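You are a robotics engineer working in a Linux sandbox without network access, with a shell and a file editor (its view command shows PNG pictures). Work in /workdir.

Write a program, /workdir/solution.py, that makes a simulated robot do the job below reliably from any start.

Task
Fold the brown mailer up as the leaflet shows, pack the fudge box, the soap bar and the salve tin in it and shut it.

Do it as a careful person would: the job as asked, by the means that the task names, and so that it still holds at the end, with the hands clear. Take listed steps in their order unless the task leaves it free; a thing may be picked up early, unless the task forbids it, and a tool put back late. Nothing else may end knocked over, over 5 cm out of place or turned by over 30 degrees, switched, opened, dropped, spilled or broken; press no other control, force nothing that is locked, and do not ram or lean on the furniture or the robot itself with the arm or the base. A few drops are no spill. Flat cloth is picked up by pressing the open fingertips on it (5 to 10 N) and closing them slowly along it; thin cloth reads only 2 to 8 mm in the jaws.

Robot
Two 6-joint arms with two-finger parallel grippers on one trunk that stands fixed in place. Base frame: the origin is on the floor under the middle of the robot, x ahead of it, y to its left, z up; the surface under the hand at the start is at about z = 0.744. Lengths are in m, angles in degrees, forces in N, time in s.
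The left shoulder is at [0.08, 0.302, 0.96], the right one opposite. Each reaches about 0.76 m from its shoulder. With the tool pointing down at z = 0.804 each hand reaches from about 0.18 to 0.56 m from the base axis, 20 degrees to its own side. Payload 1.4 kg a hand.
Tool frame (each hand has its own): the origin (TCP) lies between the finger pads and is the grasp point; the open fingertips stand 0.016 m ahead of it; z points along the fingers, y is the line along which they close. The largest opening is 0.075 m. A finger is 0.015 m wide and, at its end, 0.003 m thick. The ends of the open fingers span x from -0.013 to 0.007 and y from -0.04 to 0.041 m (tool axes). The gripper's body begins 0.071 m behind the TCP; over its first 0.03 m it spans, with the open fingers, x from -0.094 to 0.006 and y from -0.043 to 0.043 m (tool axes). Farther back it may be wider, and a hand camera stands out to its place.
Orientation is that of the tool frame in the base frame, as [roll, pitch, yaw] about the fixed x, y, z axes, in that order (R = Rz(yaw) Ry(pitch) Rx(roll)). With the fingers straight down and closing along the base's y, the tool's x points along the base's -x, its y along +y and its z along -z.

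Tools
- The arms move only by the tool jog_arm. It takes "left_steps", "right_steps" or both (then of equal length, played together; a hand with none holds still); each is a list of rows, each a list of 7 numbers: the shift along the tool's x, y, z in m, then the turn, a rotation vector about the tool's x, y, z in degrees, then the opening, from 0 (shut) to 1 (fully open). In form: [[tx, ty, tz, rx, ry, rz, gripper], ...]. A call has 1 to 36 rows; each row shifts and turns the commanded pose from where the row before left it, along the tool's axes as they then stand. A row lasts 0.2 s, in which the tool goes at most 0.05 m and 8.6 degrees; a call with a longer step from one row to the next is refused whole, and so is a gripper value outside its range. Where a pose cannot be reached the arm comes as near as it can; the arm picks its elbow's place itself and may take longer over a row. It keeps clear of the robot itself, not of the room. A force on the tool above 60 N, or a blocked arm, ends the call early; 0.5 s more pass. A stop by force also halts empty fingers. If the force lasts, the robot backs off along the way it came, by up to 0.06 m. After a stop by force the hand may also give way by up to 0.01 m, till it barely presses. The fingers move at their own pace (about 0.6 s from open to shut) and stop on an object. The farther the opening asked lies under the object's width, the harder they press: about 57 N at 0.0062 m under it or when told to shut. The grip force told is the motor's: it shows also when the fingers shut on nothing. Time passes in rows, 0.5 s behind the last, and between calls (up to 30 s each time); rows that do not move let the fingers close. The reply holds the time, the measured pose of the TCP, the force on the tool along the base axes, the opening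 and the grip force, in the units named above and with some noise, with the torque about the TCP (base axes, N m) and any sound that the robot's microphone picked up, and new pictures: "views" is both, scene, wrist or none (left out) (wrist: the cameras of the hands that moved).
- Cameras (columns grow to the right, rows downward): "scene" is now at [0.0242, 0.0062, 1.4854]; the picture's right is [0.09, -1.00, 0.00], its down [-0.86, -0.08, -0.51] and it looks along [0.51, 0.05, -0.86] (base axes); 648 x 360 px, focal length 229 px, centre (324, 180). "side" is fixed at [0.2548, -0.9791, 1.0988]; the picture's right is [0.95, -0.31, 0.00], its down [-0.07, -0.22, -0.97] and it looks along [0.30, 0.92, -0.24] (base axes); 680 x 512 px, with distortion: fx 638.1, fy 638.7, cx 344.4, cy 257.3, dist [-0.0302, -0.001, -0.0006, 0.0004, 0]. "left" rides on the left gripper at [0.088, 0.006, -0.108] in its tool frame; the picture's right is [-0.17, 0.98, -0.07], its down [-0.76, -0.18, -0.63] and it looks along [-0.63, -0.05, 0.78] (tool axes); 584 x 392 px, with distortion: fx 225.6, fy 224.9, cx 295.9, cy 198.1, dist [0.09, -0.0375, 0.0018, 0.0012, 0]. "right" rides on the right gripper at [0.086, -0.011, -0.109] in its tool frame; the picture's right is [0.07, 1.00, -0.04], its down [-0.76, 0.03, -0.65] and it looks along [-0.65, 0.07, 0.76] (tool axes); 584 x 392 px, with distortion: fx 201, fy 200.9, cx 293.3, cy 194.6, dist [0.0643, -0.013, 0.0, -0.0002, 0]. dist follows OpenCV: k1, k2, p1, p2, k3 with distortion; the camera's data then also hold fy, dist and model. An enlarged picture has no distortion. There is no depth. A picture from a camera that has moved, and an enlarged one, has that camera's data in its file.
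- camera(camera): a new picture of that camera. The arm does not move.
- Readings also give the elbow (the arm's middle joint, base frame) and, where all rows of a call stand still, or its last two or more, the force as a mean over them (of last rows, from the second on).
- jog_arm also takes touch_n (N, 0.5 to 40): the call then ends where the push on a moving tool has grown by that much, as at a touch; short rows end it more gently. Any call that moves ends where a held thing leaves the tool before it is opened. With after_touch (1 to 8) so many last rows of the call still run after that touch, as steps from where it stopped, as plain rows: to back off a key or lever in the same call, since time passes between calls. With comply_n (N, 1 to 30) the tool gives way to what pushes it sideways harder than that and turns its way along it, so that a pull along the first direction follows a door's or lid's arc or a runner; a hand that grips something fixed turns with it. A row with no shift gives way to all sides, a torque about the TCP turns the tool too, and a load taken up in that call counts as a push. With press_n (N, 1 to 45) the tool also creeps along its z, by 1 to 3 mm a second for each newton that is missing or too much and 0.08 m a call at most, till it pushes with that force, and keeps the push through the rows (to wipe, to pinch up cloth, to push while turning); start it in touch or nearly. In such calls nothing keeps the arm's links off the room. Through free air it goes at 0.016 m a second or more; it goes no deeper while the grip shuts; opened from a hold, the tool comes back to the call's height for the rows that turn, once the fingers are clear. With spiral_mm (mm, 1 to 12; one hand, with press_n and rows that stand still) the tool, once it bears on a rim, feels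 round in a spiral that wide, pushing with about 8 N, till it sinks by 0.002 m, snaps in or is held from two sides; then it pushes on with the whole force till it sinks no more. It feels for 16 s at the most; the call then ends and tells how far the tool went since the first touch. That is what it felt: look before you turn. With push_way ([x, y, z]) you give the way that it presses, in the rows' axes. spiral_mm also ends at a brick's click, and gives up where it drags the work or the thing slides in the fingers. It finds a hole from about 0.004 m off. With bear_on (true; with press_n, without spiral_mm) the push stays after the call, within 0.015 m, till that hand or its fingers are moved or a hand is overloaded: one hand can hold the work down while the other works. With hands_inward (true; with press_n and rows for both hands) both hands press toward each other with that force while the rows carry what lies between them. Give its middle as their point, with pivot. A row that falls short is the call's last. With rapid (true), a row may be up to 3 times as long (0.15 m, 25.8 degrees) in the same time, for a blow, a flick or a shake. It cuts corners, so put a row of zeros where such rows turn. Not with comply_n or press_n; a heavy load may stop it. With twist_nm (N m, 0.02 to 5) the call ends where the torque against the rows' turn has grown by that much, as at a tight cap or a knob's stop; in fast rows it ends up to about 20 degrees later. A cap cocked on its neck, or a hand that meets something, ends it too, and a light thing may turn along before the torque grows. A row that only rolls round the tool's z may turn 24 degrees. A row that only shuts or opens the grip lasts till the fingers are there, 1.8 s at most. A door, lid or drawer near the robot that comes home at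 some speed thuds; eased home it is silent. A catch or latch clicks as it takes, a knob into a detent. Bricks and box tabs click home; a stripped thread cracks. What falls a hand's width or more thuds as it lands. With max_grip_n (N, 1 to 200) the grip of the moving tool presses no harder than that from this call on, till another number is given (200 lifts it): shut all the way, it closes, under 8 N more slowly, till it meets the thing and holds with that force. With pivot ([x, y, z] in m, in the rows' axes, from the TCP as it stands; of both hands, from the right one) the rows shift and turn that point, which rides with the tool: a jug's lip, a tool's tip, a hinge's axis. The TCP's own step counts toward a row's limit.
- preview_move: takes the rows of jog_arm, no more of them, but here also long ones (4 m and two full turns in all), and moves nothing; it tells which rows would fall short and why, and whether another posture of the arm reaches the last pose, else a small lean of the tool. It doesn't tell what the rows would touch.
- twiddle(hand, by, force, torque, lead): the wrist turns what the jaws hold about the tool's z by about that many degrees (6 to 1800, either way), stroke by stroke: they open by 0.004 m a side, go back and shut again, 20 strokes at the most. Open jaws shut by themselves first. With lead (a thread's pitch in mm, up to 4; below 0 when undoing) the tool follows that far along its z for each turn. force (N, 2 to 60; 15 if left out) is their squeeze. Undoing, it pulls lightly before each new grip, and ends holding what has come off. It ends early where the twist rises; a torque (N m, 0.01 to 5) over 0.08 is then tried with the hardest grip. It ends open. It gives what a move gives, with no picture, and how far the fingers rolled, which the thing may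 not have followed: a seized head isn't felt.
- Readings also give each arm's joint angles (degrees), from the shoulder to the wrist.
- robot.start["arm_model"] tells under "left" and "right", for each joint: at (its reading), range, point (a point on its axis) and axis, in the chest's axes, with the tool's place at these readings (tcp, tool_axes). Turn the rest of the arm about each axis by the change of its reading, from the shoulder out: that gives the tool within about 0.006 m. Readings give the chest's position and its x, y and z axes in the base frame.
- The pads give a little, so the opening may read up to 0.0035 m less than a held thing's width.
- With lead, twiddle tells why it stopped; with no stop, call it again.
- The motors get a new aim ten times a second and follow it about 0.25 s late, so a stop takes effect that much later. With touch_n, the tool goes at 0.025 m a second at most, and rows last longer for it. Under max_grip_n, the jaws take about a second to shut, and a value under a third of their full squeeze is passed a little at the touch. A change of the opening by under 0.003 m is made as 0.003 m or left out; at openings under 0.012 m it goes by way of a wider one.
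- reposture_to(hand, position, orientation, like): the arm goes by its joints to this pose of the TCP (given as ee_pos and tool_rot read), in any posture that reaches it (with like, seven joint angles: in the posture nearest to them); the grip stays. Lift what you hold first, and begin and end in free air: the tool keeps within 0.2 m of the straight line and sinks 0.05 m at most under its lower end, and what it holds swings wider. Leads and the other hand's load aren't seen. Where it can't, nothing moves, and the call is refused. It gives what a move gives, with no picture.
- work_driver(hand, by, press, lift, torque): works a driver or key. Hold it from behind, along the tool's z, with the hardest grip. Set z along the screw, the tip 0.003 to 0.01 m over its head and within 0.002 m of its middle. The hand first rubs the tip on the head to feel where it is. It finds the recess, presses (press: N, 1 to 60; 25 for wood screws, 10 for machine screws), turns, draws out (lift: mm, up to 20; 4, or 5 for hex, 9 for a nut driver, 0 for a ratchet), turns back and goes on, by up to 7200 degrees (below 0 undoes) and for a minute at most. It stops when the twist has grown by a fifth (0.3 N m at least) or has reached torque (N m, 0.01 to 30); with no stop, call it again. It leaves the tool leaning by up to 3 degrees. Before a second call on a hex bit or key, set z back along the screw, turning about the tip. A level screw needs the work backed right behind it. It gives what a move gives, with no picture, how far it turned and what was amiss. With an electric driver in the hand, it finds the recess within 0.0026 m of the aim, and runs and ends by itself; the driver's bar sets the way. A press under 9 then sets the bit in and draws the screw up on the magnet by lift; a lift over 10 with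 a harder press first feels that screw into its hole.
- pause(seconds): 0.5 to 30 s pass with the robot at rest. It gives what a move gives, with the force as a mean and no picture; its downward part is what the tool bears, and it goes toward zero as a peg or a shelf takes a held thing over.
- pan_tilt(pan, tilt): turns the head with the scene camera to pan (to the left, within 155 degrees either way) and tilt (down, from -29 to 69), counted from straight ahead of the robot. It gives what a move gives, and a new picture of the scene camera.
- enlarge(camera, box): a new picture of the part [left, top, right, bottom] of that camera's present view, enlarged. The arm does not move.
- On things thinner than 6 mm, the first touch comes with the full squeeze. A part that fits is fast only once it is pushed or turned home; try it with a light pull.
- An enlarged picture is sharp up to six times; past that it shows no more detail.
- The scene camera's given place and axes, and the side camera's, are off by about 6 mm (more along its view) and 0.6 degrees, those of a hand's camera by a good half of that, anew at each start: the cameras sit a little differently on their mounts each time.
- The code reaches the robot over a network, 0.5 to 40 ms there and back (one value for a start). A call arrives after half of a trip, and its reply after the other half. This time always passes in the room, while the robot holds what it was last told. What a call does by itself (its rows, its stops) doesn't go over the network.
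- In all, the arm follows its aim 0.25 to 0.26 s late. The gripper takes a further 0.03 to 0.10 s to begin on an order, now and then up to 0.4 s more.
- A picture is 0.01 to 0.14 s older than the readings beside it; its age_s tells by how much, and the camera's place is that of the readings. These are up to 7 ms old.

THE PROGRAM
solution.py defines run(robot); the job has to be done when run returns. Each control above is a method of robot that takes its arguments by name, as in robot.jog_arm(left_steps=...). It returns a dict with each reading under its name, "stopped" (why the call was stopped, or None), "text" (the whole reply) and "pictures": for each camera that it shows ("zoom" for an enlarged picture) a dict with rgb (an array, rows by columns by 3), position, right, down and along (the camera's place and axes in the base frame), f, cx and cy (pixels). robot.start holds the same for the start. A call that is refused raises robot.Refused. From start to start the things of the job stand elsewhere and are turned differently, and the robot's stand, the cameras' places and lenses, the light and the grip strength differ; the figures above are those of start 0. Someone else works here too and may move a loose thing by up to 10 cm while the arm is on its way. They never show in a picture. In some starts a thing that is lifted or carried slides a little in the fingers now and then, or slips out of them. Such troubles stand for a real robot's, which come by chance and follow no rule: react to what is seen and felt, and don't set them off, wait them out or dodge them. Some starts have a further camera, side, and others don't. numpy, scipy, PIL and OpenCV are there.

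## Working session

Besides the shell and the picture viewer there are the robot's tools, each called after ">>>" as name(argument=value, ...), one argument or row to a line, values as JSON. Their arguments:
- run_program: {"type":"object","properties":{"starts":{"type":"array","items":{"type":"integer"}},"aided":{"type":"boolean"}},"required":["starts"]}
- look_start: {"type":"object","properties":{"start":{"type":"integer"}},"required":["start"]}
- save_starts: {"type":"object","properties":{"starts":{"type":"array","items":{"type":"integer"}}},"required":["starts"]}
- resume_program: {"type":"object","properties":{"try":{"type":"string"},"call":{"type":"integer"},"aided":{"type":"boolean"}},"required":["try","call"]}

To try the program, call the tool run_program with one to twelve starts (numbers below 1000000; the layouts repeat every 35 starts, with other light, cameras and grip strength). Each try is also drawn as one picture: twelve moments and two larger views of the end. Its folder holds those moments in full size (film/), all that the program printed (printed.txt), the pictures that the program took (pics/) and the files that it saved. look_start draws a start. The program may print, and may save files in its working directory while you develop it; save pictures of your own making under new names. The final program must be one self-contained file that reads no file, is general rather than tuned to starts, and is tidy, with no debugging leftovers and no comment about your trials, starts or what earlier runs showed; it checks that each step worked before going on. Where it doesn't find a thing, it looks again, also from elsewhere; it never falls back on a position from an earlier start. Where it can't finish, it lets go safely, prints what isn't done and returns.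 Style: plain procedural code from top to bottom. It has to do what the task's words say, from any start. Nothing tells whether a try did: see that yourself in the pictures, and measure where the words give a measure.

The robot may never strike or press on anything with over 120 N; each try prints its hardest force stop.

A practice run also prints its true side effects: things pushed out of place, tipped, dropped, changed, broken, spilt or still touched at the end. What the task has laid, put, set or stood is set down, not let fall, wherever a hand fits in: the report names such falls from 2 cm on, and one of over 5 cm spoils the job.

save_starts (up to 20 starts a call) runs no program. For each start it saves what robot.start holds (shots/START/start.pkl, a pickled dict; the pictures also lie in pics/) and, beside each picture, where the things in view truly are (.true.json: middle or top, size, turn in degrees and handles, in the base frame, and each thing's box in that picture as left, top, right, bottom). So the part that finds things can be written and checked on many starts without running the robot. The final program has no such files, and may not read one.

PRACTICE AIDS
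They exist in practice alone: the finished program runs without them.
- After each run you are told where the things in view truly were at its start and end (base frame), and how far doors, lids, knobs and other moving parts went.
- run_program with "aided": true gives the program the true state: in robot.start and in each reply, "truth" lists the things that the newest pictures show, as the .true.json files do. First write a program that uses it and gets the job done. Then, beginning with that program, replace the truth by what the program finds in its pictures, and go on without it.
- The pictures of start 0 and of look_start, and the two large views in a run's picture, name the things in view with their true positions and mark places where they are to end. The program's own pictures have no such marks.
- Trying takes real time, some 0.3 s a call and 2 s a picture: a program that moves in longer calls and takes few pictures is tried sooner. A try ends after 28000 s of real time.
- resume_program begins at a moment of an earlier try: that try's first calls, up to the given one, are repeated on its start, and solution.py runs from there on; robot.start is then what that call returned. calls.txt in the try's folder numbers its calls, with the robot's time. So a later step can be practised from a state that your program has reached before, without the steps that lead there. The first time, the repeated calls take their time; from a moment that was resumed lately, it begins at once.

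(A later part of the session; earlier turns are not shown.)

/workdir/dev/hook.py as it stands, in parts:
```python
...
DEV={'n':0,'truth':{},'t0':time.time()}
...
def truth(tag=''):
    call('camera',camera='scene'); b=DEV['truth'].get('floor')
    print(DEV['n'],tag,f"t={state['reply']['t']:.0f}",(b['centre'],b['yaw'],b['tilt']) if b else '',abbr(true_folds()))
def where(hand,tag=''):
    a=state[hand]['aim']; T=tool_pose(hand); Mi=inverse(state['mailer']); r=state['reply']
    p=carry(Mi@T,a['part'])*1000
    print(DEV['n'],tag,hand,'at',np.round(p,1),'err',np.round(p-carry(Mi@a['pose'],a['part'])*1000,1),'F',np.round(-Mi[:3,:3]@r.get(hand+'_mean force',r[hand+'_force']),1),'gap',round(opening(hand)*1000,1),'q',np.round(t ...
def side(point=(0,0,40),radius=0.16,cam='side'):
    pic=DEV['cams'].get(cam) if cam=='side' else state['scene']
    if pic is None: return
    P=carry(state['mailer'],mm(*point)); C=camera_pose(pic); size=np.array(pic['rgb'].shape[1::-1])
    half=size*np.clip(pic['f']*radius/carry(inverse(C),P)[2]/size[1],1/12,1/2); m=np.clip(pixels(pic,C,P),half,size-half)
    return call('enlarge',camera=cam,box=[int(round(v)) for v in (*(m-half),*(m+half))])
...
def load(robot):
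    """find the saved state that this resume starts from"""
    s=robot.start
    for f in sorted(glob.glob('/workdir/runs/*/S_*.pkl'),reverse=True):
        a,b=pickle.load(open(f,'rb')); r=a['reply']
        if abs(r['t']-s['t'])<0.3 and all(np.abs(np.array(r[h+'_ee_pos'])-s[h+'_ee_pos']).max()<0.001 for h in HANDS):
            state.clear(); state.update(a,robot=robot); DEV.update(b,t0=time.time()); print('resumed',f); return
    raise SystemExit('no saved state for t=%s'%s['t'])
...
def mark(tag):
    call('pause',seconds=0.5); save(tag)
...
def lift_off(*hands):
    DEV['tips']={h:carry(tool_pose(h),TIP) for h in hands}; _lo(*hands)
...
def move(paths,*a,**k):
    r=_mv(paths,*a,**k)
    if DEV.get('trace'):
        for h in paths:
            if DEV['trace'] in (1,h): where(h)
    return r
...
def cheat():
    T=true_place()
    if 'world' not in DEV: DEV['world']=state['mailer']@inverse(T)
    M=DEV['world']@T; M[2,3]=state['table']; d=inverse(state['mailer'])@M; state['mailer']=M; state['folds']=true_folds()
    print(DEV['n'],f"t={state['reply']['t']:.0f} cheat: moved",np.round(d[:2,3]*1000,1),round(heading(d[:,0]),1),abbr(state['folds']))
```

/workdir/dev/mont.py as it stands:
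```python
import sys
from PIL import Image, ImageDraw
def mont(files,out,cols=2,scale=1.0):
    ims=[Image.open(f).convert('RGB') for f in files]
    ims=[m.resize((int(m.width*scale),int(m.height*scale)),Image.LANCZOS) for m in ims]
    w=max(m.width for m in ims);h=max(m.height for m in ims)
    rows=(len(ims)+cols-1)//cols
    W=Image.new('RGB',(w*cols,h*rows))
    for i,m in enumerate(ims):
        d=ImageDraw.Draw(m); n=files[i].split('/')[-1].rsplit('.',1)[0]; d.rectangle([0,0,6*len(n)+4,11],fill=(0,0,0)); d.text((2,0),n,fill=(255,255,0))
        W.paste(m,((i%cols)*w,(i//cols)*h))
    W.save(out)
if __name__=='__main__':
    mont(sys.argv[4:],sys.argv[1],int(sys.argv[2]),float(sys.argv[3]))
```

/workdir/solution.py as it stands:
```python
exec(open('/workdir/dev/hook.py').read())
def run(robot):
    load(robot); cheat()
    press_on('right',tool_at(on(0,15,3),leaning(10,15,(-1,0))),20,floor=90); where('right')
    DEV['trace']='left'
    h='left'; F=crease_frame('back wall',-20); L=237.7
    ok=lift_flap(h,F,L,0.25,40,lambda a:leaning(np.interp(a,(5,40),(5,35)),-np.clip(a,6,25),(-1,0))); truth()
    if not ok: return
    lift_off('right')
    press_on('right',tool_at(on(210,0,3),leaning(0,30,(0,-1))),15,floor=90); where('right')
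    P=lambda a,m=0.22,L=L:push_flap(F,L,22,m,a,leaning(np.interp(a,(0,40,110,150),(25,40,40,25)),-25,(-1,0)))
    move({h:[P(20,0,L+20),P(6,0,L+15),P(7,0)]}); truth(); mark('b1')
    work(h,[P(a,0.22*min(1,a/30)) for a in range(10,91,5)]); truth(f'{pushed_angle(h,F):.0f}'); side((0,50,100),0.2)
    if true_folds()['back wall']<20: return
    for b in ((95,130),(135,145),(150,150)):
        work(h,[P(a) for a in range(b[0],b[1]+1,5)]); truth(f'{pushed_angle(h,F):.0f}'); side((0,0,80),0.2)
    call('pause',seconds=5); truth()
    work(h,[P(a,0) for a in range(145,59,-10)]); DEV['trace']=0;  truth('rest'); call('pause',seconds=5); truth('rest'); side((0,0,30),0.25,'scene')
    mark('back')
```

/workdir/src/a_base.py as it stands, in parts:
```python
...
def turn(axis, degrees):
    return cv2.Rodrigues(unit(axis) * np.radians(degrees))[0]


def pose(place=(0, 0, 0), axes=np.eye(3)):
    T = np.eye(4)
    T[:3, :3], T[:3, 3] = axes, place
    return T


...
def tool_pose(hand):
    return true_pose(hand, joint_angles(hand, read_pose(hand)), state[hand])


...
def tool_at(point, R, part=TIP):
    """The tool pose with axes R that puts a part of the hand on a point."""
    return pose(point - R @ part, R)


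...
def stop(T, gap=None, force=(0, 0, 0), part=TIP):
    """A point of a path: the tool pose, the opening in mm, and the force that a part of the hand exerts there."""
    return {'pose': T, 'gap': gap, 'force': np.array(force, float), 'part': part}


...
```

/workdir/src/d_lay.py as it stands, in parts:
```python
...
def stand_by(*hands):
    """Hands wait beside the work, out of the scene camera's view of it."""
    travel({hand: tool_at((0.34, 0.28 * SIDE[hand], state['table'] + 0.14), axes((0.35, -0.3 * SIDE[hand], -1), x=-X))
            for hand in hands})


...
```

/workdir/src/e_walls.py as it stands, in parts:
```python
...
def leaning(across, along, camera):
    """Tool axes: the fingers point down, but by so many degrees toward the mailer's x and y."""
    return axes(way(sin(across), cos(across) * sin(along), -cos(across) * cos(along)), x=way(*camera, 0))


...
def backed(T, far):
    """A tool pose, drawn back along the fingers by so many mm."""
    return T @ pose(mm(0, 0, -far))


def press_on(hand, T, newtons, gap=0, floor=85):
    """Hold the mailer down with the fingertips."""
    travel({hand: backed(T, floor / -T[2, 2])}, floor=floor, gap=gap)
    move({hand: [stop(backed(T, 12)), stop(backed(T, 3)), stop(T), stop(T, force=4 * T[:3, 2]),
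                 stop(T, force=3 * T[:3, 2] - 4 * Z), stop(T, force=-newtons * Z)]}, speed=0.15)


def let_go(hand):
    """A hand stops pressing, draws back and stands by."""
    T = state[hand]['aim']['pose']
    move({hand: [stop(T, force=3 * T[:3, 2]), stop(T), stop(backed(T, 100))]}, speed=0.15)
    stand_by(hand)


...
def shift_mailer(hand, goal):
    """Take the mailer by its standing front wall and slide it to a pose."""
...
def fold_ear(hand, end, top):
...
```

```bash
cd /workdir && cat src/d_lay.py src/e_walls.py; cat dev/hook.py; cat dev/v.sh
```

```text
# ---------------------------------------------------------------- laying the blank square before the robot

def on(x, y, z):
    """A place on the mailer, in mm, as a point in the room."""
    return carry(state['mailer'], mm(x, y, z))


def raised(T, height):
    return pose(mm(0, 0, height)) @ T


def travel(targets, floor=110, gap=None):
    """Take hands through free air to their poses, keeping so many mm over the table on the way."""
    move({hand: swing(hand, T, state['table'] + floor / 1000, gap) for hand, T in targets.items()}, speed=0.4, spin=80)


def stand_by(*hands):
    """Hands wait beside the work, out of the scene camera's view of it."""
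    travel({hand: tool_at((0.34, 0.28 * SIDE[hand], state['table'] + 0.14), axes((0.35, -0.3 * SIDE[hand], -1), x=-X))
            for hand in hands})


def lift_off(*hands):
    """Hands stop pressing, where they have got to, and rise."""
    move({hand: [stop(tool_pose(hand)), stop(raised(tool_pose(hand), 50))] for hand in hands}, speed=0.12)


def pressing_axes(hand, points):
    """The most upright tool axes with which the fingertips get to all these points; None if there are none."""
    out = unit((np.mean(points, 0) - (0.06, 0.3 * SIDE[hand], 0)) * (1, 1, 0))
    for tilt in (20, 30, 40, 50):
        R = axes(out * sin(tilt) - Z * cos(tilt), x=-X if tilt < 45 else SIDE[hand] * np.cross(out, Z))
        poses = [tool_at(point, R) for point in points]
        if carry(poses[0], HAND_CORNERS[HAND_CORNERS[:, 2] < 0])[:, 2].min() > state['table'] + 0.006:
            if all(leeway(hand, raised(T, up)) > 8 for T in poses for up in (-20, 50)):
                return R
    return None


def slide_blank(spots, goal):
    """Press fingertips on spots of the blank and slide it to a pose. False if they don't reach."""
    start = state['mailer'] @ pose(mm(0, 25, 0))
    steps = [between(start, goal @ pose(mm(0, 25, 0)), u) @ inverse(start) for u in np.linspace(0, 1, 9)]
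    tracks = {hand: [carry(step, spot) for step in steps] for hand, spot in spots.items()}
    tools = {hand: pressing_axes(hand, track) for hand, track in tracks.items()}
    if any(R is None for R in tools.values()):
        return False
    paths = {}
    for hand, track in tracks.items():
        poses = [tool_at(point, tools[hand]) for point in track]
        pulls = 3.5 * unit(np.gradient(track, axis=0) + 1e-9) - 5 * Z
        paths[hand] = [stop(poses[0]), stop(poses[0], force=-5 * Z)] + [stop(T, force=F) for T, F in zip(poses, pulls)]
    travel({hand: raised(path[0]['pose'], 50) for hand, path in paths.items()}, floor=50, gap=0)
    move(paths, speed=0.1)
    for _ in range(2):
        lags = {hand: (track[-1] - carry(tool_pose(hand), TIP)) * (1, 1, 0) for hand, track in tracks.items()}
        move({hand: [stop(pose(lag) @ state[hand]['aim']['pose'], force=state[hand]['aim']['force'])]
              for hand, lag in lags.items()}, speed=0.05)
    lift_off(*spots)
    stand_by(*spots)
    return True


def lay_square():
    goal = pose((0.38, -0.02, state['table']), turn(Z, -35))
    for _ in range(10):
        locate_blank()
        shift, spin = offset(state['mailer'], goal)
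        left = np.degrees(spin[2])
        if np.linalg.norm(shift) < 0.015 and abs(left) < 5:
            return
        stroke = left / np.ceil(abs(left) / 65 + 1e-9)
        hub = carry(goal, mm(0, 25, 0))
        spread = turn(Z, -stroke / 2) @ mm(0, 105, 0)
        if not slide_blank({hand: on(0, 25, 3) + SIDE[hand] * spread for hand in HANDS},
                           pose(hub, turn(Z, stroke) @ state['mailer'][:3, :3]) @ pose(mm(0, -25, 0))):
            hand = 'left' if on(0, 60, 0)[1] > 0 else 'right'
            require(slide_blank({hand: on(0, 60, 3)}, pose(hub - on(0, 25, 0)) @ state['mailer']), 'the mailer is out of reach')
    require(False, 'the flat mailer cannot be laid square')


# ---------------------------------------------------------------- folding

CREASE = 1.15   # the moment that folds a crease, N m for each metre of it


def way(x, y, z):
    """A direction in the mailer's frame, as one in the room."""
    return state['mailer'][:3, :3] @ (x, y, z)


def leaning(across, along, camera):
    """Tool axes: the fingers point down, but by so many degrees toward the mailer's x and y."""
    return axes(way(sin(across), cos(across) * sin(along), -cos(across) * cos(along)), x=way(*camera, 0))


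def crease_frame(name, along):
    """A frame on a crease of the floor: x points along the flat flap, away from the floor, and z up."""
    panel = PANELS[name]
    return state['mailer'] @ pose(panel['crease'] + np.abs(panel['axis']) * along / 1000, axes(Z, y=-panel['axis']))


def polar(radius, angle, behind=0.0):
    """In a crease's frame, the point so far out on a flap that is folded by the angle, and so far behind it."""
    return np.array([radius * cos(angle) + behind * sin(angle), 0, radius * sin(angle) - behind * cos(angle)])


def backed(T, far):
    """A tool pose, drawn back along the fingers by so many mm."""
    return T @ pose(mm(0, 0, -far))


def press_on(hand, T, newtons, gap=0, floor=85):
    """Hold the mailer down with the fingertips."""
    travel({hand: backed(T, floor / -T[2, 2])}, floor=floor, gap=gap)
    move({hand: [stop(backed(T, 12)), stop(backed(T, 3)), stop(T), stop(T, force=4 * T[:3, 2]),
                 stop(T, force=3 * T[:3, 2] - 4 * Z), stop(T, force=-newtons * Z)]}, speed=0.15)


def let_go(hand):
    """A hand stops pressing, draws back and stands by."""
    T = state[hand]['aim']['pose']
    move({hand: [stop(T, force=3 * T[:3, 2]), stop(T), stop(backed(T, 100))]}, speed=0.15)
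    stand_by(hand)


def work(hand, path, **options):
    """One hand goes through its stops while the other, which holds the mailer, braces against its push."""
    hold = state[OTHER[hand]]['aim']
    return move({hand: path, OTHER[hand]: [dict(hold, force=hold['force'] * Z - 0.6 * s['force'] * (1, 1, 0))
                                           for s in path]}, **options)


def pad(R, toward, gap):
    """The end of the pad of that finger which lies toward a direction."""
    return TIP + mm(0, np.sign(R[:, 1] @ toward) * gap / 2, 0)


def lift_flap(hand, frame, length, moment, top, tool):
    """Start a flat flap's fold: a finger's pad is pushed against its cut edge and takes it along by friction."""
    need = 1000 * moment / length
    push = 1.5 + 2.5 * need

    def touch(place, force=(0, 0, 0), angle=0):
        R = tool(angle)
        part = pad(R, frame[:3, 0], 75)
        return stop(tool_at(carry(frame, mm(*place)), R, part), 75, frame[:3, :3] @ force, part)

    def arc(angle, along, across, tilt):
        return touch(polar(length, angle, 1.5), polar(-along, angle, -across), tilt)

    travel({hand: touch((length + 5, 0, 50))['pose']}, floor=50, gap=75)
    move({hand: [touch((length + 4, 0, z)) for z in (10, 3, -1.5)] + [touch((length + 4, 0, -1.5), (-1, 0, -6))]})
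    work(hand, [touch((length, 0, -1.5), (-f, 0, -6)) for f in np.linspace(2, max(push, 8), 7)])
    work(hand, [arc(a, push, need * min(1, a / 8), a) for a in np.r_[0, 3, 6, np.arange(10, top + 1, 5)]])
    if np.linalg.norm(offset(tool_pose(hand), state[hand]['aim']['pose'])[0]) > 0.015:
        return False
    work(hand, [arc(top * (1 - 0.45 * u), push * (1 - u), need * (1 - u), top) for u in np.linspace(0.25, 1, 4)]
         + [touch(polar(length, 0.55 * top, 1.5) + (15, 0, 0), angle=top)])
    return True


def push_flap(frame, length, depth, moment, angle, R):
    """The stop at which shut fingers, reaching so deep behind a flap's edge, hold it folded by the angle."""
    tilt = np.degrees(np.arctan2(-R[:, 2] @ frame[:3, 0], -R[2, 2]))
    up = depth if angle + tilt < 98 else 0
    part = pad(R, -frame[:3, 0], 4 + 0.3 * up) - mm(0, 0, up)
    radius = length - depth + up
    need = 1000 * moment / radius
    return stop(tool_at(carry(frame, mm(*polar(radius, angle, 1.5))), R, part), 0,
                frame[:3, :3] @ polar(-need * np.tan(np.radians(max(0, 85 - angle - tilt))), angle, -need), part)


def pushed_angle(hand, frame):
    x, _, z = carry(inverse(frame) @ tool_pose(hand), TIP)
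    return np.degrees(np.arctan2(z, x) + 0.0035 / np.hypot(x, z))


def shift_mailer(hand, goal):
    """Take the mailer by its standing front wall and slide it to a pose."""
    wall = panel_poses(np.eye(4), state['folds'])['front wall']
    grips = [wall @ tool_at(mm(-SIDE[hand] * 25, -103, 1.5), axes(Y, x=s * X)) for s in (-1, 1)]
    places = [between(state['mailer'], goal, u) for u in np.linspace(0, 1, 10)]
    grip = max(grips, key=lambda T: min(leeway(hand, place @ T) for place in places))
    back = grip @ pose(mm(0, 0, -50))
    travel({hand: places[0] @ back}, floor=90, gap=30)
    move({hand: [stop(places[0] @ grip), stop(places[0] @ grip, 0)]}, speed=0.1, max_grip_n=15)
    move({hand: [stop(place @ grip) for place in places]}, speed=0.1, spin=30, wait=0.2)
    move({hand: [stop(goal @ grip, 30), stop(goal @ back)]}, speed=0.1, max_grip_n=200)
    state['mailer'] = goal


def behind(name, spot, angle, newtons, R, clear=0):
    """The stop at which shut fingertips, behind a spot of a flap, hold it folded by the angle."""
    P = panel_poses(state['mailer'], {**state['folds'], name: angle})[name]
    return dict(stop(tool_at(carry(P, mm(*spot, -3 - clear)), R), 0, newtons * P[:3, 2]), folds={name: angle})


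def from_side(hand, forward, lean, roll):
    """Tool axes that lean out to the hand's side of the mailer, swung toward its front and rolled about the fingers."""
    out = way(ACROSS[hand] * cos(forward), -sin(forward), 0)
    z = -out * sin(lean) - Z * cos(lean)
    return turn(z, ACROSS[hand] * roll) @ axes(z, x=out)


def fold_ear(hand, end, top):
    s, name = ACROSS[hand], f'{hand} {end} ear'
    spot, now = (s * 140, ALONG[end] * 81), state['folds'].get(name, 0)

    def at(angle, newtons=0.0, clear=0):
        u = np.interp(angle, (20, 135), (0, 1))
        R = from_side(hand, 15 + 40 * u, 50, 90 - 30 * u) if end == 'back' else from_side(hand, 0, 38, 0)
        return behind(name, spot, angle, newtons, R, clear)

    first, last = at(now, clear=22), at(45)
    outside = pose(way(s * 0.045, 0, 0.01))
    travel({hand: raised(outside @ first['pose'], 40)}, floor=70, gap=0)
    work(hand, [stop(outside @ first['pose']), first]
         + [at(a, 1.6 * min(1, (a - now) / 30)) for a in np.linspace(now, top, 14)], wait=0.4)
    work(hand, [at(a) for a in np.linspace(top - 10, 45, 6)]
         + [stop(outside @ last['pose']), stop(raised(outside @ last['pose'], 50))])
# dev harness: exec'd by the dev solution.py
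import glob,pickle,time,os,traceback
for _f in sorted(glob.glob('/workdir/src/*.py')): exec(compile(open(_f).read(),_f,'exec'))
np.set_printoptions(precision=4,suppress=True,linewidth=170)
DEV={'n':0,'truth':{},'t0':time.time()}
_call=call
def short(n): return n.replace('brown mailer ','').replace('brown mailer','floor').replace('lid wing','wing').replace('tuck flap','tuck')
def call(name,**kw):
    r=_call(name,**kw); DEV['n']+=1; DEV['last']=r
    DEV['truth'].update({short(t['name']):t for t in r.get('truth') or []})
    if name in('jog_arm','pause'):
        odd=[l for l in r['text'].split('\n') if not l.startswith(('t:','left_','right_','chest','head','left joints','right joints'))]
        if odd or r['stopped']: print(DEV['n'],'NOTE',str(odd)[:230],r['stopped'])
    return r
def true_folds(): return {k:v['now'] for k,v in DEV['truth'].items() if 'now' in v}
def abbr(d): return ' '.join(''.join(w[0] for w in k.split())+f'={v:.0f}' for k,v in d.items() if abs(v)>0.9)
def truth(tag=''):
    call('camera',camera='scene'); b=DEV['truth'].get('floor')
    print(DEV['n'],tag,f"t={state['reply']['t']:.0f}",(b['centre'],b['yaw'],b['tilt']) if b else '',abbr(true_folds()))
def where(hand,tag=''):
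    a=state[hand]['aim']; T=tool_pose(hand); Mi=inverse(state['mailer']); r=state['reply']
    p=carry(Mi@T,a['part'])*1000
    print(DEV['n'],tag,hand,'at',np.round(p,1),'err',np.round(p-carry(Mi@a['pose'],a['part'])*1000,1),'F',np.round(-Mi[:3,:3]@r.get(hand+'_mean force',r[hand+'_force']),1),'gap',round(opening(hand)*1000,1),'q',np.round(true_angles(hand,T)))
def side(point=(0,0,40),radius=0.16,cam='side'):
    pic=DEV['cams'].get(cam) if cam=='side' else state['scene']
    if pic is None: return
    P=carry(state['mailer'],mm(*point)); C=camera_pose(pic); size=np.array(pic['rgb'].shape[1::-1])
    half=size*np.clip(pic['f']*radius/carry(inverse(C),P)[2]/size[1],1/12,1/2); m=np.clip(pixels(pic,C,P),half,size-half)
    return call('enlarge',camera=cam,box=[int(round(v)) for v in (*(m-half),*(m+half))])
def save(tag):
    pickle.dump(({k:v for k,v in state.items() if k!='robot'},DEV),open(f"S_{tag}.pkl",'wb')); print('SAVED',tag,'at call',DEV['n'],f"t={state['reply']['t']:.0f} real={time.time()-DEV['t0']:.0f}")
def load(robot):
    """find the saved state that this resume starts from"""
    s=robot.start
    for f in sorted(glob.glob('/workdir/runs/*/S_*.pkl'),reverse=True):
        a,b=pickle.load(open(f,'rb')); r=a['reply']
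        if abs(r['t']-s['t'])<0.3 and all(np.abs(np.array(r[h+'_ee_pos'])-s[h+'_ee_pos']).max()<0.001 for h in HANDS):
            state.clear(); state.update(a,robot=robot); DEV.update(b,t0=time.time()); print('resumed',f); return
    raise SystemExit('no saved state for t=%s'%s['t'])
def begin(robot):
    DEV['cams']=robot.start['pictures']; take_over(robot)
def mark(tag):
    call('pause',seconds=0.5); save(tag)
_lb=locate_blank
def locate_blank():
    _lb(); M=state['mailer']; print(DEV['n'],'blank',np.round(M[:2,3]*1000),round(heading(M[:,0]),1),end=' | ')
_fa=fit_arm
def fit_arm(hand,s):
    a=_fa(hand,s); e=np.array([np.concatenate(offset(true_pose(hand,q,a),c@inverse(m@a['mount']))) for q,m,c in s]); print(hand,len(s),'rms',np.round(e.std(0)[:3]*1000,1)); return a
_lo=lift_off
def lift_off(*hands):
    DEV['tips']={h:carry(tool_pose(h),TIP) for h in hands}; _lo(*hands)
_sb=slide_blank
def slide_blank(spots,goal):
    M0=state['mailer']; r=_sb(spots,goal)
    if r: _lb(); print('slip',[round(1000*np.linalg.norm((carry(state['mailer']@inverse(M0),p)-DEV['tips'][h])[:2])) for h,p in spots.items()])
    return r
_mv=move
def move(paths,*a,**k):
    r=_mv(paths,*a,**k)
    if DEV.get('trace'):
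        for h in paths:
            if DEV['trace'] in (1,h): where(h)
    return r
def eye(hand,part,radius=0.012):
    pic=DEV['cams'][hand]; mount=DEV.setdefault('mount'+hand,None)
    if mount is None:
        pic=call('camera',camera=hand)['pictures'][hand]; mount=DEV['mount'+hand]=inverse(read_pose(hand))@camera_pose(pic)
    size=np.array(pic['rgb'].shape[1::-1]); half=size*np.clip(pic['f']*radius/carry(inverse(mount),part)[2]/size[1],1/16,1/2); m=np.clip(pixels(pic,mount,part),half,size-half)
    return call('enlarge',camera=hand,box=[int(round(v)) for v in (*(m-half),*(m+half))])
def true_place():
    """mailer pose from the true middles of the flat panels (truth frame)"""
    call('camera',camera='scene'); T=DEV['truth']; fo=true_folds(); P=panel_poses(np.eye(4),fo); seen=[short(t['name']) for t in DEV['last']['truth']]
    a=[];b=[]
    for n in seen:
        if n in PANELS:
            o=PANELS[n]['outline']; c=(o.min(0)+o.max(0))/2
            a.append(carry(P[n],c)); b.append(T[n]['centre'])
    a=np.array(a);b=np.array(b); A=a-a.mean(0);B=b-b.mean(0); yaw=np.degrees(np.arctan2((A[:,0]*B[:,1]-A[:,1]*B[:,0]).sum(),(A[:,:2]*B[:,:2]).sum()))
    R=turn(Z,yaw); return pose(b.mean(0)-R@a.mean(0),R)
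def cheat():
    T=true_place()
    if 'world' not in DEV: DEV['world']=state['mailer']@inverse(T)
    M=DEV['world']@T; M[2,3]=state['table']; d=inverse(state['mailer'])@M; state['mailer']=M; state['folds']=true_folds()
    print(DEV['n'],f"t={state['reply']['t']:.0f} cheat: moved",np.round(d[:2,3]*1000,1),round(heading(d[:,0]),1),abbr(state['folds']))
#!/bin/bash
# v.sh cols scale [grep] [sed range] [run]
R=${5:-$(ls -d /workdir/runs/* | tail -1)}
rm -f /workdir/pics/m.png
python3 /workdir/dev/mont.py /workdir/pics/m.png $1 $2 $(ls $R/pics/*.png | grep -v /000_ | grep -E "${3:-.}" | sed -n "${4:-p}")
```

```bash
cd /workdir && cat solution.py; echo ------; cat dev/dry.py; echo -----; cat dev/d1.py; echo ----; cat dev/d2.py; echo ----
```

```text
exec(open('/workdir/dev/hook.py').read())
def run(robot):
    load(robot); cheat()
    press_on('right',tool_at(on(0,15,3),leaning(10,15,(-1,0))),20,floor=90); where('right')
    DEV['trace']='left'
    h='left'; F=crease_frame('back wall',-20); L=237.7
    ok=lift_flap(h,F,L,0.25,40,lambda a:leaning(np.interp(a,(5,40),(5,35)),-np.clip(a,6,25),(-1,0))); truth()
    if not ok: return
    lift_off('right')
    press_on('right',tool_at(on(210,0,3),leaning(0,30,(0,-1))),15,floor=90); where('right')
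    P=lambda a,m=0.22,L=L:push_flap(F,L,22,m,a,leaning(np.interp(a,(0,40,110,150),(25,40,40,25)),-25,(-1,0)))
    move({h:[P(20,0,L+20),P(6,0,L+15),P(7,0)]}); truth(); mark('b1')
    work(h,[P(a,0.22*min(1,a/30)) for a in range(10,91,5)]); truth(f'{pushed_angle(h,F):.0f}'); side((0,50,100),0.2)
    if true_folds()['back wall']<20: return
    for b in ((95,130),(135,145),(150,150)):
        work(h,[P(a) for a in range(b[0],b[1]+1,5)]); truth(f'{pushed_angle(h,F):.0f}'); side((0,0,80),0.2)
    call('pause',seconds=5); truth()
    work(h,[P(a,0) for a in range(145,59,-10)]); DEV['trace']=0;  truth('rest'); call('pause',seconds=5); truth('rest'); side((0,0,30),0.25,'scene')
    mark('back')
------
# offline checker: runs the program's moves without a robot; logs leeway and clearances
import glob
for _f in sorted(glob.glob('/workdir/src/*.py')): exec(compile(open(_f).read(),_f,'exec'))
from scipy.spatial import cKDTree
np.set_printoptions(precision=3,suppress=True,linewidth=170)
LOG=[]
def _box(x,y,z,d=8):
    g=[np.linspace(a,b,max(2,int((b-a)/d)+1)) for a,b in (x,y,z)]; P=np.stack(np.meshgrid(*g),-1).reshape(-1,3)
    return P[np.any([(P[:,i]==g[i][0])|(P[:,i]==g[i][-1]) for i in range(3)],0)]
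_F=[]
for h in (0,3,6,10,14,18,23,28,34,40,47,54,62,67,73):
    lo=np.interp(h,(0,40,62,73),(-9.5,-47,-95,-100)); t=np.interp(h,(0,28,73),(2.3,6.5,27))
    for x in np.linspace(lo,4,max(3,int((4-lo)/5))):
        for y in (0,t/2,t): _F.append((x,y,16-h))
_F=np.array(_F)
_B=np.r_[_box((-94,6),(-48,48),(-87,-57)),_box((-76,-12),(-32,32),(-200,-87),12),_box((76,112),(-22,22),(-135,-92)),_box((6,80),(-8,8),(-125,-110))]
def cloud(gap): return np.r_[_F+(0,gap/2,0),(_F+(0,gap/2,0))*(1,-1,1),_B]/1000
def arm_cloud(hand,aim):
    fr=links(hand,true_angles(hand,aim['pose'])); return np.array([a[:3,3]*(1-u)+b[:3,3]*u for a,b in ((fr[2],fr[3]),(fr[3],fr[4])) for u in np.linspace(0,1,8)])
def panel_clear(P,place,folds,skip=()):
    out={}
    for n,T in panel_poses(place,folds).items():
        if n is None or n in skip: continue
        p=carry(inverse(T),P); c=PANELS[n]['outline']; o=unit(np.cross(np.roll(c,-1,0)-c,Z))
        d=np.maximum((p@o.T-(c*o).sum(1)).max(1),0); out[n]=np.hypot(d,np.maximum(np.abs(p[:,2]-0.0015)-0.0015,0)).min()*1000
    return out
_nr=next_row
def next_row(hand,aim):
    r=_nr(hand,aim); LOG.append((hand,aim,state[hand]['order'],state[OTHER[hand]]['aim'],state['mailer'],dict(state['folds']),state.get('tag'))); return r
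def call(name,**kw):
    r={'stopped':None,'text':'','t':0}
    for h in HANDS:
        q=true_angles(h,state[h]['aim']['pose']); T=links(h,q-sag(h,q))[-1]
        r.update({h+'_ee_pos':T[:3,3],h+'_tool_rot':Rotation.from_matrix(T[:3,:3]).as_euler('xyz',True),h+'_opening':state[h]['aim']['gap']/1000})
    state['reply']=r; return r
def fresh(x,y,yaw,folds={}):
    state.clear(); LOG.clear(); state.update(table=0.744,mailer=pose((x,y,0.744),turn(Z,yaw)),folds=dict(folds))
    for h in HANDS:
        T=tool_at((0.36,0.3*SIDE[h],0.894),axes((0.2,-0.3*SIDE[h],-1),x=-X))
        state[h]={'base':np.eye(4),'zeros':np.zeros(6),'mount':np.eye(4),'lead':np.zeros(6),'order':T,'aim':stop(T,75)}
    call('')
def worst():
    return min((min(leeway(h,a['pose']),leeway(h,o)),h,t,tuple(np.round(true_angles(h,o)).astype(int).tolist())) for h,a,o,_,_,_,t in LOG)
def report(skip={}):
    tags=[]
    for e in LOG:
        if (e[6],e[0]) not in tags: tags.append((e[6],e[0]))
    for t,h in tags:
        E=[e for e in LOG if (e[6],e[0])==(t,h)]; hh=[];tb=[];pc={}
        lw=min((min(leeway(h,e[1]['pose']),leeway(h,e[2])),np.round(true_angles(h,e[2])).astype(int).tolist()) for e in E)
        for _,a,o,b,M,fo,_ in E:
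            c=cloud(a['gap']); P=carry(a['pose'],c); Q=carry(b['pose'],cloud(b['gap'])); tq=cKDTree(Q); A=arm_cloud(h,a)
            hh.append(1000*min(tq.query(P)[0].min(),tq.query(A)[0].min()-0.04,cKDTree(arm_cloud(OTHER[h],b)).query(A)[0].min()-0.08)); tb.append(1000*(P[c[:,2]<-0.03,2].min()-0.744))
            for n,v in panel_clear(P[c[:,2]<0.005],M,{**fo,**a.get('folds',{})},skip.get(t,())).items(): pc[n]=min(v,pc.get(n,999))
        print(t,h,len(E),'leeway %.0f'%lw[0],lw[1],'hands %.0f table %.0f'%(min(hh),min(tb)),{n:round(v) for n,v in pc.items() if v<12})
-----
exec(open('/workdir/dev/dry.py').read())
def front():
    state['tag']='front'
    press_on('left',tool_at(on(0,30,3),leaning(0,-45,(-1,0))),22,floor=50)
    h='right'; F=crease_frame('front wall',30)
    lift_flap(h,F,64.6,0.22,45,lambda a:leaning(0,np.clip(a,6,30),(-1,0)))
    P=lambda a,m=0.22,L=64.6:push_flap(F,L,14,m,a,leaning(0,np.interp(a,(90,150),(30,15)),(-1,0)))
    move({h:[P(35,0,85),P(14,0,76),P(16,0)]}); work(h,[P(a) for a in range(20,151,10)]); lift_off('left','right'); stand_by('left','right')
def back(along,l0,l1,l2,hold):
    state['tag']='lift'; state['folds']['front wall']=80
    press_on('right',tool_at(on(0,10,3),leaning(10,20,(-1,0))),20,floor=90)
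    h='left'; F=crease_frame('back wall',along); L=237.7
    lift_flap(h,F,L,0.25,32,lambda a:leaning(np.interp(a,(0,32),(l0,l1)),-np.clip(a,6,25),(-1,0))); lift_off('right'); state['tag']='push'
    press_on('right',tool_at(on(210,0,3),leaning(*hold)),15,floor=90)
    P=lambda a,m=0.22,L=L:push_flap(F,L,22,m,a,leaning(np.interp(a,(0,40,110,150),(l1,l2,l2,25)),-25,(-1,0)))
    move({h:[P(16,0,L+20),P(6,0,L+15),P(7,0)]})
    for a in range(10,151,10): state['folds']['back wall']=a; work(h,[P(a)])
if __name__=='__main__':
  for x,y,yaw in ((0.38,-0.03,-25),(0.38,-0.03,-35),(0.38,0.0,-30),(0.36,-0.03,-40)):
    fresh(x,y,yaw); front(); back(-20,10,35,45,(0,30,(0,-1))); print(x,y,yaw); report()
----
exec(open('/workdir/dev/dry.py').read())
for fo in ({'front wall':76,'back wall':73,'lid':17},{'front wall':84,'back wall':84,'lid':8}):
    fresh(0.38,-0.02,-30,fo); state['tag']='shift'; stand_by(*HANDS); shift_mailer('right',pose((0.40,0,0.744),turn(Z,-90))); stand_by('right')
    for h in ('right','left'):
        state['tag']='hold'+h; s=ACROSS[h]
        press_on(OTHER[h],tool_at(on(-s*42,-12,3),leaning(s*4,25,(0,-1))),10)
        for e in ('back','front'):
            state['tag']=h+e; fold_ear(h,e,130); state['folds'][f'{h} {e} ear']=68
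        state['tag']='off'+h; stand_by(h); let_go(OTHER[h])
        if fo['lid']==8: break
    report(); print()
----
```

```bash
cd /workdir && cat > solution.py <<'EOF'
exec(open('/workdir/dev/hook.py').read())
def run(robot):
    load(robot)
    lift_off('right'); stand_by('right'); 
    T=tool_pose('left'); move({'left':[stop(backed(T,60))]}); stand_by('left'); cheat()
    shift_mailer('right',pose((0.40,0,state['table']),turn(Z,-90))); stand_by('right'); cheat(); side((0,0,30),0.25,'scene'); mark('B')
    for h in ('right','left'):
        s=ACROSS[h]
        press_on(OTHER[h],tool_at(on(-s*42,-12,3),leaning(s*4,25,(0,-1))),10); where(OTHER[h])
        for e in ('back','front'):
            DEV['trace']=h
            fold_ear(h,e,130); DEV['trace']=0; truth(); side((s*60,0,30),0.16,'scene')
        stand_by(h); let_go(OTHER[h]); cheat(); mark('ears'+h)
    side((0,0,30),0.25,'scene'); side((0,0,30),0.2)
EOF
cat runs/038_start8/calls.txt | tail -3; ls runs | tail -3; cat runs/035_start8/solution.py
```

```text
131 178.3 s camera
132 178.4 s enlarge
133 179.4 s pause
036_start8
037_start8
038_start8
exec(open('/workdir/dev/hook.py').read())
def run(robot):
    load(robot); DEV['trace']='right'
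    h='right'; F=crease_frame('front wall',30); cam=way(-1,0,0)
    ok=lift_flap(h,F,64.6,0.22,cam,45); truth(); side((0,-80,30),0.08)
    if not ok: return
    P=lambda a,m=0.22,L=64.6:push_flap(F,L,14,m,a,np.interp(a,(90,150),(30,15)),cam)
    move({h:[P(35,0,85),P(14,0,76),P(16,0)]}); truth(); side((0,-80,30),0.08)
    work(h,[P(a,0.22*min(1,a/35)) for a in range(20,91,7)]); truth(f'{pushed_angle(h,F):.0f}'); side((0,-50,40),0.1)
    work(h,[P(a) for a in range(95,146,7)]); truth(f'{pushed_angle(h,F):.0f}'); side((0,-50,40),0.1)
    work(h,[P(150)],wait=1); truth(f'{pushed_angle(h,F):.0f}'); side((0,-50,40),0.1)
    work(h,[P(a,0) for a in range(145,59,-10)]); DEV['trace']=0; lift_off('left','right'); stand_by('left','right'); truth('rest'); side((0,0,30),0.2,'scene')
    mark('front')
```

>>> resume_program(
  try="038_start8",
  call=133,
  aided=true,
)

```text
start 8: the program ran to its end; ended at 257 s after 49 calls; force stops 0; side effects: none; picture: runs/039_start8/film.png
truly, at the start (base frame, m): brown mailer middle [0.368, 0.042, 0.74], turned 1.0 degrees; fudge box middle [0.269, 0.498, 0.75], turned 164.0 degrees; brown mailer inside top [0.368, 0.046, 0.742], turned 1.0 degrees; soap bar middle [0.511, 0.309, 0.749], turned 45.0 degrees; salve tin middle [0.492, -0.259, 0.748], turned 139.0 degrees; brown mailer left front ear middle [0.248, -0.05, 0.74], turned to -0.0 degrees (shut 90.0, open 0.0); brown mailer left outer wall middle [0.237, 0.04, 0.74], turned to -0.0 degrees (shut 90.0, open 0.0); brown mailer front wall middle [0.369, -0.049, 0.74], turned to 0.0 degrees (shut 90.0, open 0.0); brown mailer left wall top middle [0.201, 0.039, 0.74], turned to -0.0 degrees (shut 90.0, open 0.0); brown mailer left inner wall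 middle [0.166, 0.038, 0.74], turned to -0.0 degrees (shut 90.0, open 0.0); brown mailer left back ear middle [0.245, 0.13, 0.74], turned to 0.0 degrees (shut 90.0, open 0.0); brown mailer lid middle [0.364, 0.223, 0.74], turned to -0.0 degrees (shut 90.0, open 0.0); brown mailer back wall middle [0.366, 0.134, 0.74], turned to -0.0 degrees (shut 90.0, open 0.0); brown mailer left lid wing middle [0.253, 0.222, 0.74], turned to 0.0 degrees (shut 90.0, open 0.0); brown mailer tuck flap middle [0.363, 0.31, 0.74], turned to -0.0 degrees (shut 90.0, open 0.0); brown mailer right front ear middle [0.491, -0.046, 0.74], turned to -0.0 degrees (shut 90.0, open 0.0)
truly, at the end (base frame, m): brown mailer middle [0.398, -0.012, 0.74], turned -90.0 degrees; fudge box middle [0.269, 0.498, 0.75], turned 164.0 degrees; brown mailer inside top [0.402, -0.012, 0.742], turned -90.0 degrees; soap bar middle [0.525, 0.309, 0.749], turned 51.0 degrees; salve tin middle [0.489, -0.267, 0.748], turned 142.0 degrees; brown mailer right inner wall middle [0.399, -0.214, 0.741], turned to 0.1 degrees (shut 90.0, open 0.0); brown mailer left inner wall middle [0.398, 0.19, 0.741], turned to 0.0 degrees (shut 90.0, open 0.0); brown mailer right wall top middle [0.399, -0.179, 0.741], turned to -0.2 degrees (shut 90.0, open 0.0); brown mailer left wall top middle [0.398, 0.155, 0.741], turned to 0.0 degrees (shut 90.0, open 0.0); brown mailer right front ear middle [0.352, -0.116, 0.778], turned to 70.8 degrees (shut 90.0, open 0.0); brown mailer left front ear middle [0.351, 0.093, 0.778], turned to 68.3 degrees (shut 90.0, open 0.0); brown mailer right outer wall middle [0.399, -0.143, 0.741], turned to 0.3 degrees (shut 90.0, open 0.0); brown mailer left outer wall middle [0.398, 0.119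, 0.74], turned to 0.1 degrees (shut 90.0, open 0.0); brown mailer right lid wing middle [0.491, -0.123, 0.858], turned to 0.1 degrees (shut 90.0, open 0.0); brown mailer left lid wing middle [0.49, 0.1, 0.858], turned to 0.1 degrees (shut 90.0, open 0.0); brown mailer right back ear middle [0.448, -0.117, 0.779], turned to 65.8 degrees (shut 90.0, open 0.0)
truly, parts that move: brown mailer left front ear turns from 90 (shut) to 0 (open) degrees: -0 at the start, -0.9 to 133.5 on the way, 68.3 at the end; brown mailer left outer wall turns from 90 (shut) to 0 (open) degrees: -0 at the start, -0 to 0.2 on the way, 0.1 at the end; brown mailer front wall turns from 90 (shut) to 0 (open) degrees: 0 at the start, 0 to 76.5 on the way, 69.5 at the end; brown mailer left wall top turns from 90 (shut) to 0 (open) degrees: -0 at the start, -0 to -0 on the way, 0 at the end; brown mailer left inner wall turns from 90 (shut) to 0 (open) degrees: -0 at the start, -0 to -0 on the way, 0 at the end; brown mailer left back ear turns from 90 (shut) to 0 (open) degrees: 0 at the start, 0 to 132 on the way, 67.3 at the end; brown mailer lid turns from 90 (shut) to 0 (open) degrees: -0 at the start, -0 to 35.4 on the way, 16.4 at the end; brown mailer back wall turns from 90 (shut) to 0 (open) degrees: -0 at the start, -0 to 72.9 on the way, 66.6 at the end
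resumed /workdir/runs/038_start8/S_back.pkl
138 t=185 cheat: moved [-0.  -0.5] 0.1 fw=76 l=17 bw=73 t=2
144 t=201 cheat: moved [ 1.2 -1.1] 0.3 fw=75 l=16 bw=70 t=2
SAVED B at call 146 t=202 real=23
148  left at [-40.8 -12.3   4.3] err [ 1.2 -0.3  1.3] F [ -0.2   1.1 -10.5] gap 0.0 q [ 42.  37. 112.   9. 103.  41.]
149  right at [184.9  90.4  61.2] err [-0.1 -0.9 -2.2] F [-0.6 -1.4  0.3] gap 0.0 q [-4. 46. 96. 27. 41. 15.]
150  right at [66.8 32.9 37.9] err [-3.2  1.5  3.2] F [-1.7  1.7 -1.7] gap 0.0 q [ 24.  30. 142. -41.  79.  53.]
151  right at [175.9  37.7  91.8] err [ 0.8 -1.8  0.1] F [0.9 0.9 1.8] gap 0.0 q [ -3.  27. 121.  11.  44.  23.]
152  t=214 ([0.398, -0.012, 0.74], -90.0, 0) fw=75 l=16 bw=67 t=2 rbe=66
154  right at [184.3 -93.   66.3] err [-0.2 -2.1  0.4] F [-0.2 -1.2  0.6] gap 0.0 q [  7.   6. 141.  28.  52. -82.]
155  right at [ 68.2 -36.4  31.5] err [-1.9 -7.6 -0.8] F [-0.9 -1.  -0.8] gap 0.0 q [ 27.  26. 125.  11.  55. -58.]
156  right at [176.6 -38.2  90.5] err [ 1.6 -1.1  0.4] F [ 0.3 -0.3  1.4] gap 0.0 q [  8.  13. 126.  36.  52. -81.]
157  t=223 ([0.398, -0.012, 0.74], -90.0, 0) fw=73 l=16 bw=67 t=2 rfe=71 rbe=66
162 t=228 cheat: moved [0.5 1.1] -0.0 fw=73 l=16 bw=67 t=2 rfe=71 rbe=66
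SAVED earsright at call 163 t=230 real=55
165  right at [ 40.8 -15.2   4.7] err [-1.2 -3.2  1.7] F [ -2.4   2.2 -13.3] gap 0.0 q [ 41.  33. 118.   8. 102.  39.]
166  left at [-184.6   90.6   58.1] err [ 0.5 -1.3 -3.3] F [-0.9  3.5  0.1] gap 0.0 q [-2. 48. 95. 24. 42. 19.]
167  left at [-65.7  37.8  40.6] err [4.4 4.3 4.3] F [ 1.8  1.9 -2. ] gap 0.0 q [ 26.  33. 137. -39.  81.  55.]
168  left at [-175.2   42.5   94.5] err [-0.1  1.   1.6] F [-0.1  0.2  0.9] gap 0.0 q [ -1.  29. 119.   8.  45.  28.]
169  t=241 ([0.398, -0.012, 0.74], -90.0, 0) fw=73 lbe=67 l=16 bw=67 t=2 rfe=71 rbe=66
171  left at [-183.5  -90.8   65.1] err [1.1 0.7 0.7] F [ 0.7 -0.4  1.9] gap 0.0 q [ 11.   9. 140.  22.  53. -75.]
172  left at [-67.4 -34.9  31.9] err [ 2.6 -4.8 -1.6] F [ 0.5 -2.4  0.4] gap 0.0 q [ 28.  30. 122.   9.  56. -55.]
173  left at [-174.4  -36.3   92.7] err [0.7 2.1 1.7] F [ 0.3 -3.2  1.6] gap 0.0 q [ 11.  15. 124.  32.  53. -76.]
174  t=251 ([0.398, -0.012, 0.74], -90.0, 0) lfe=68 fw=70 lbe=67 l=16 bw=67 t=2 rfe=71 rbe=66
179 t=256 cheat: moved [-0.3  0.6] 0.0 lfe=68 fw=70 lbe=67 l=16 bw=67 t=2 rfe=71 rbe=66
SAVED earsleft at call 180 t=257 real=85
```

```bash
cd /workdir && ls runs/039_start8/pics; dev/v.sh 2 1 zoom '5,7p'
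```

```text
169_scene.json
169_scene.png
176_scene.json
176_scene.png
177_zoom.json
177_zoom.png
185_scene.json
185_scene.png
186_zoom.json
186_zoom.png
190_scene.json
190_scene.png
191_zoom.json
191_zoom.png
195_scene.json
195_scene.png
203_scene.json
203_scene.png
204_zoom.json
204_zoom.png
208_scene.json
208_scene.png
209_zoom.json
209_zoom.png
213_scene.json
213_scene.png
215_zoom.json
215_zoom.png
216_zoom.json
216_zoom.png
```

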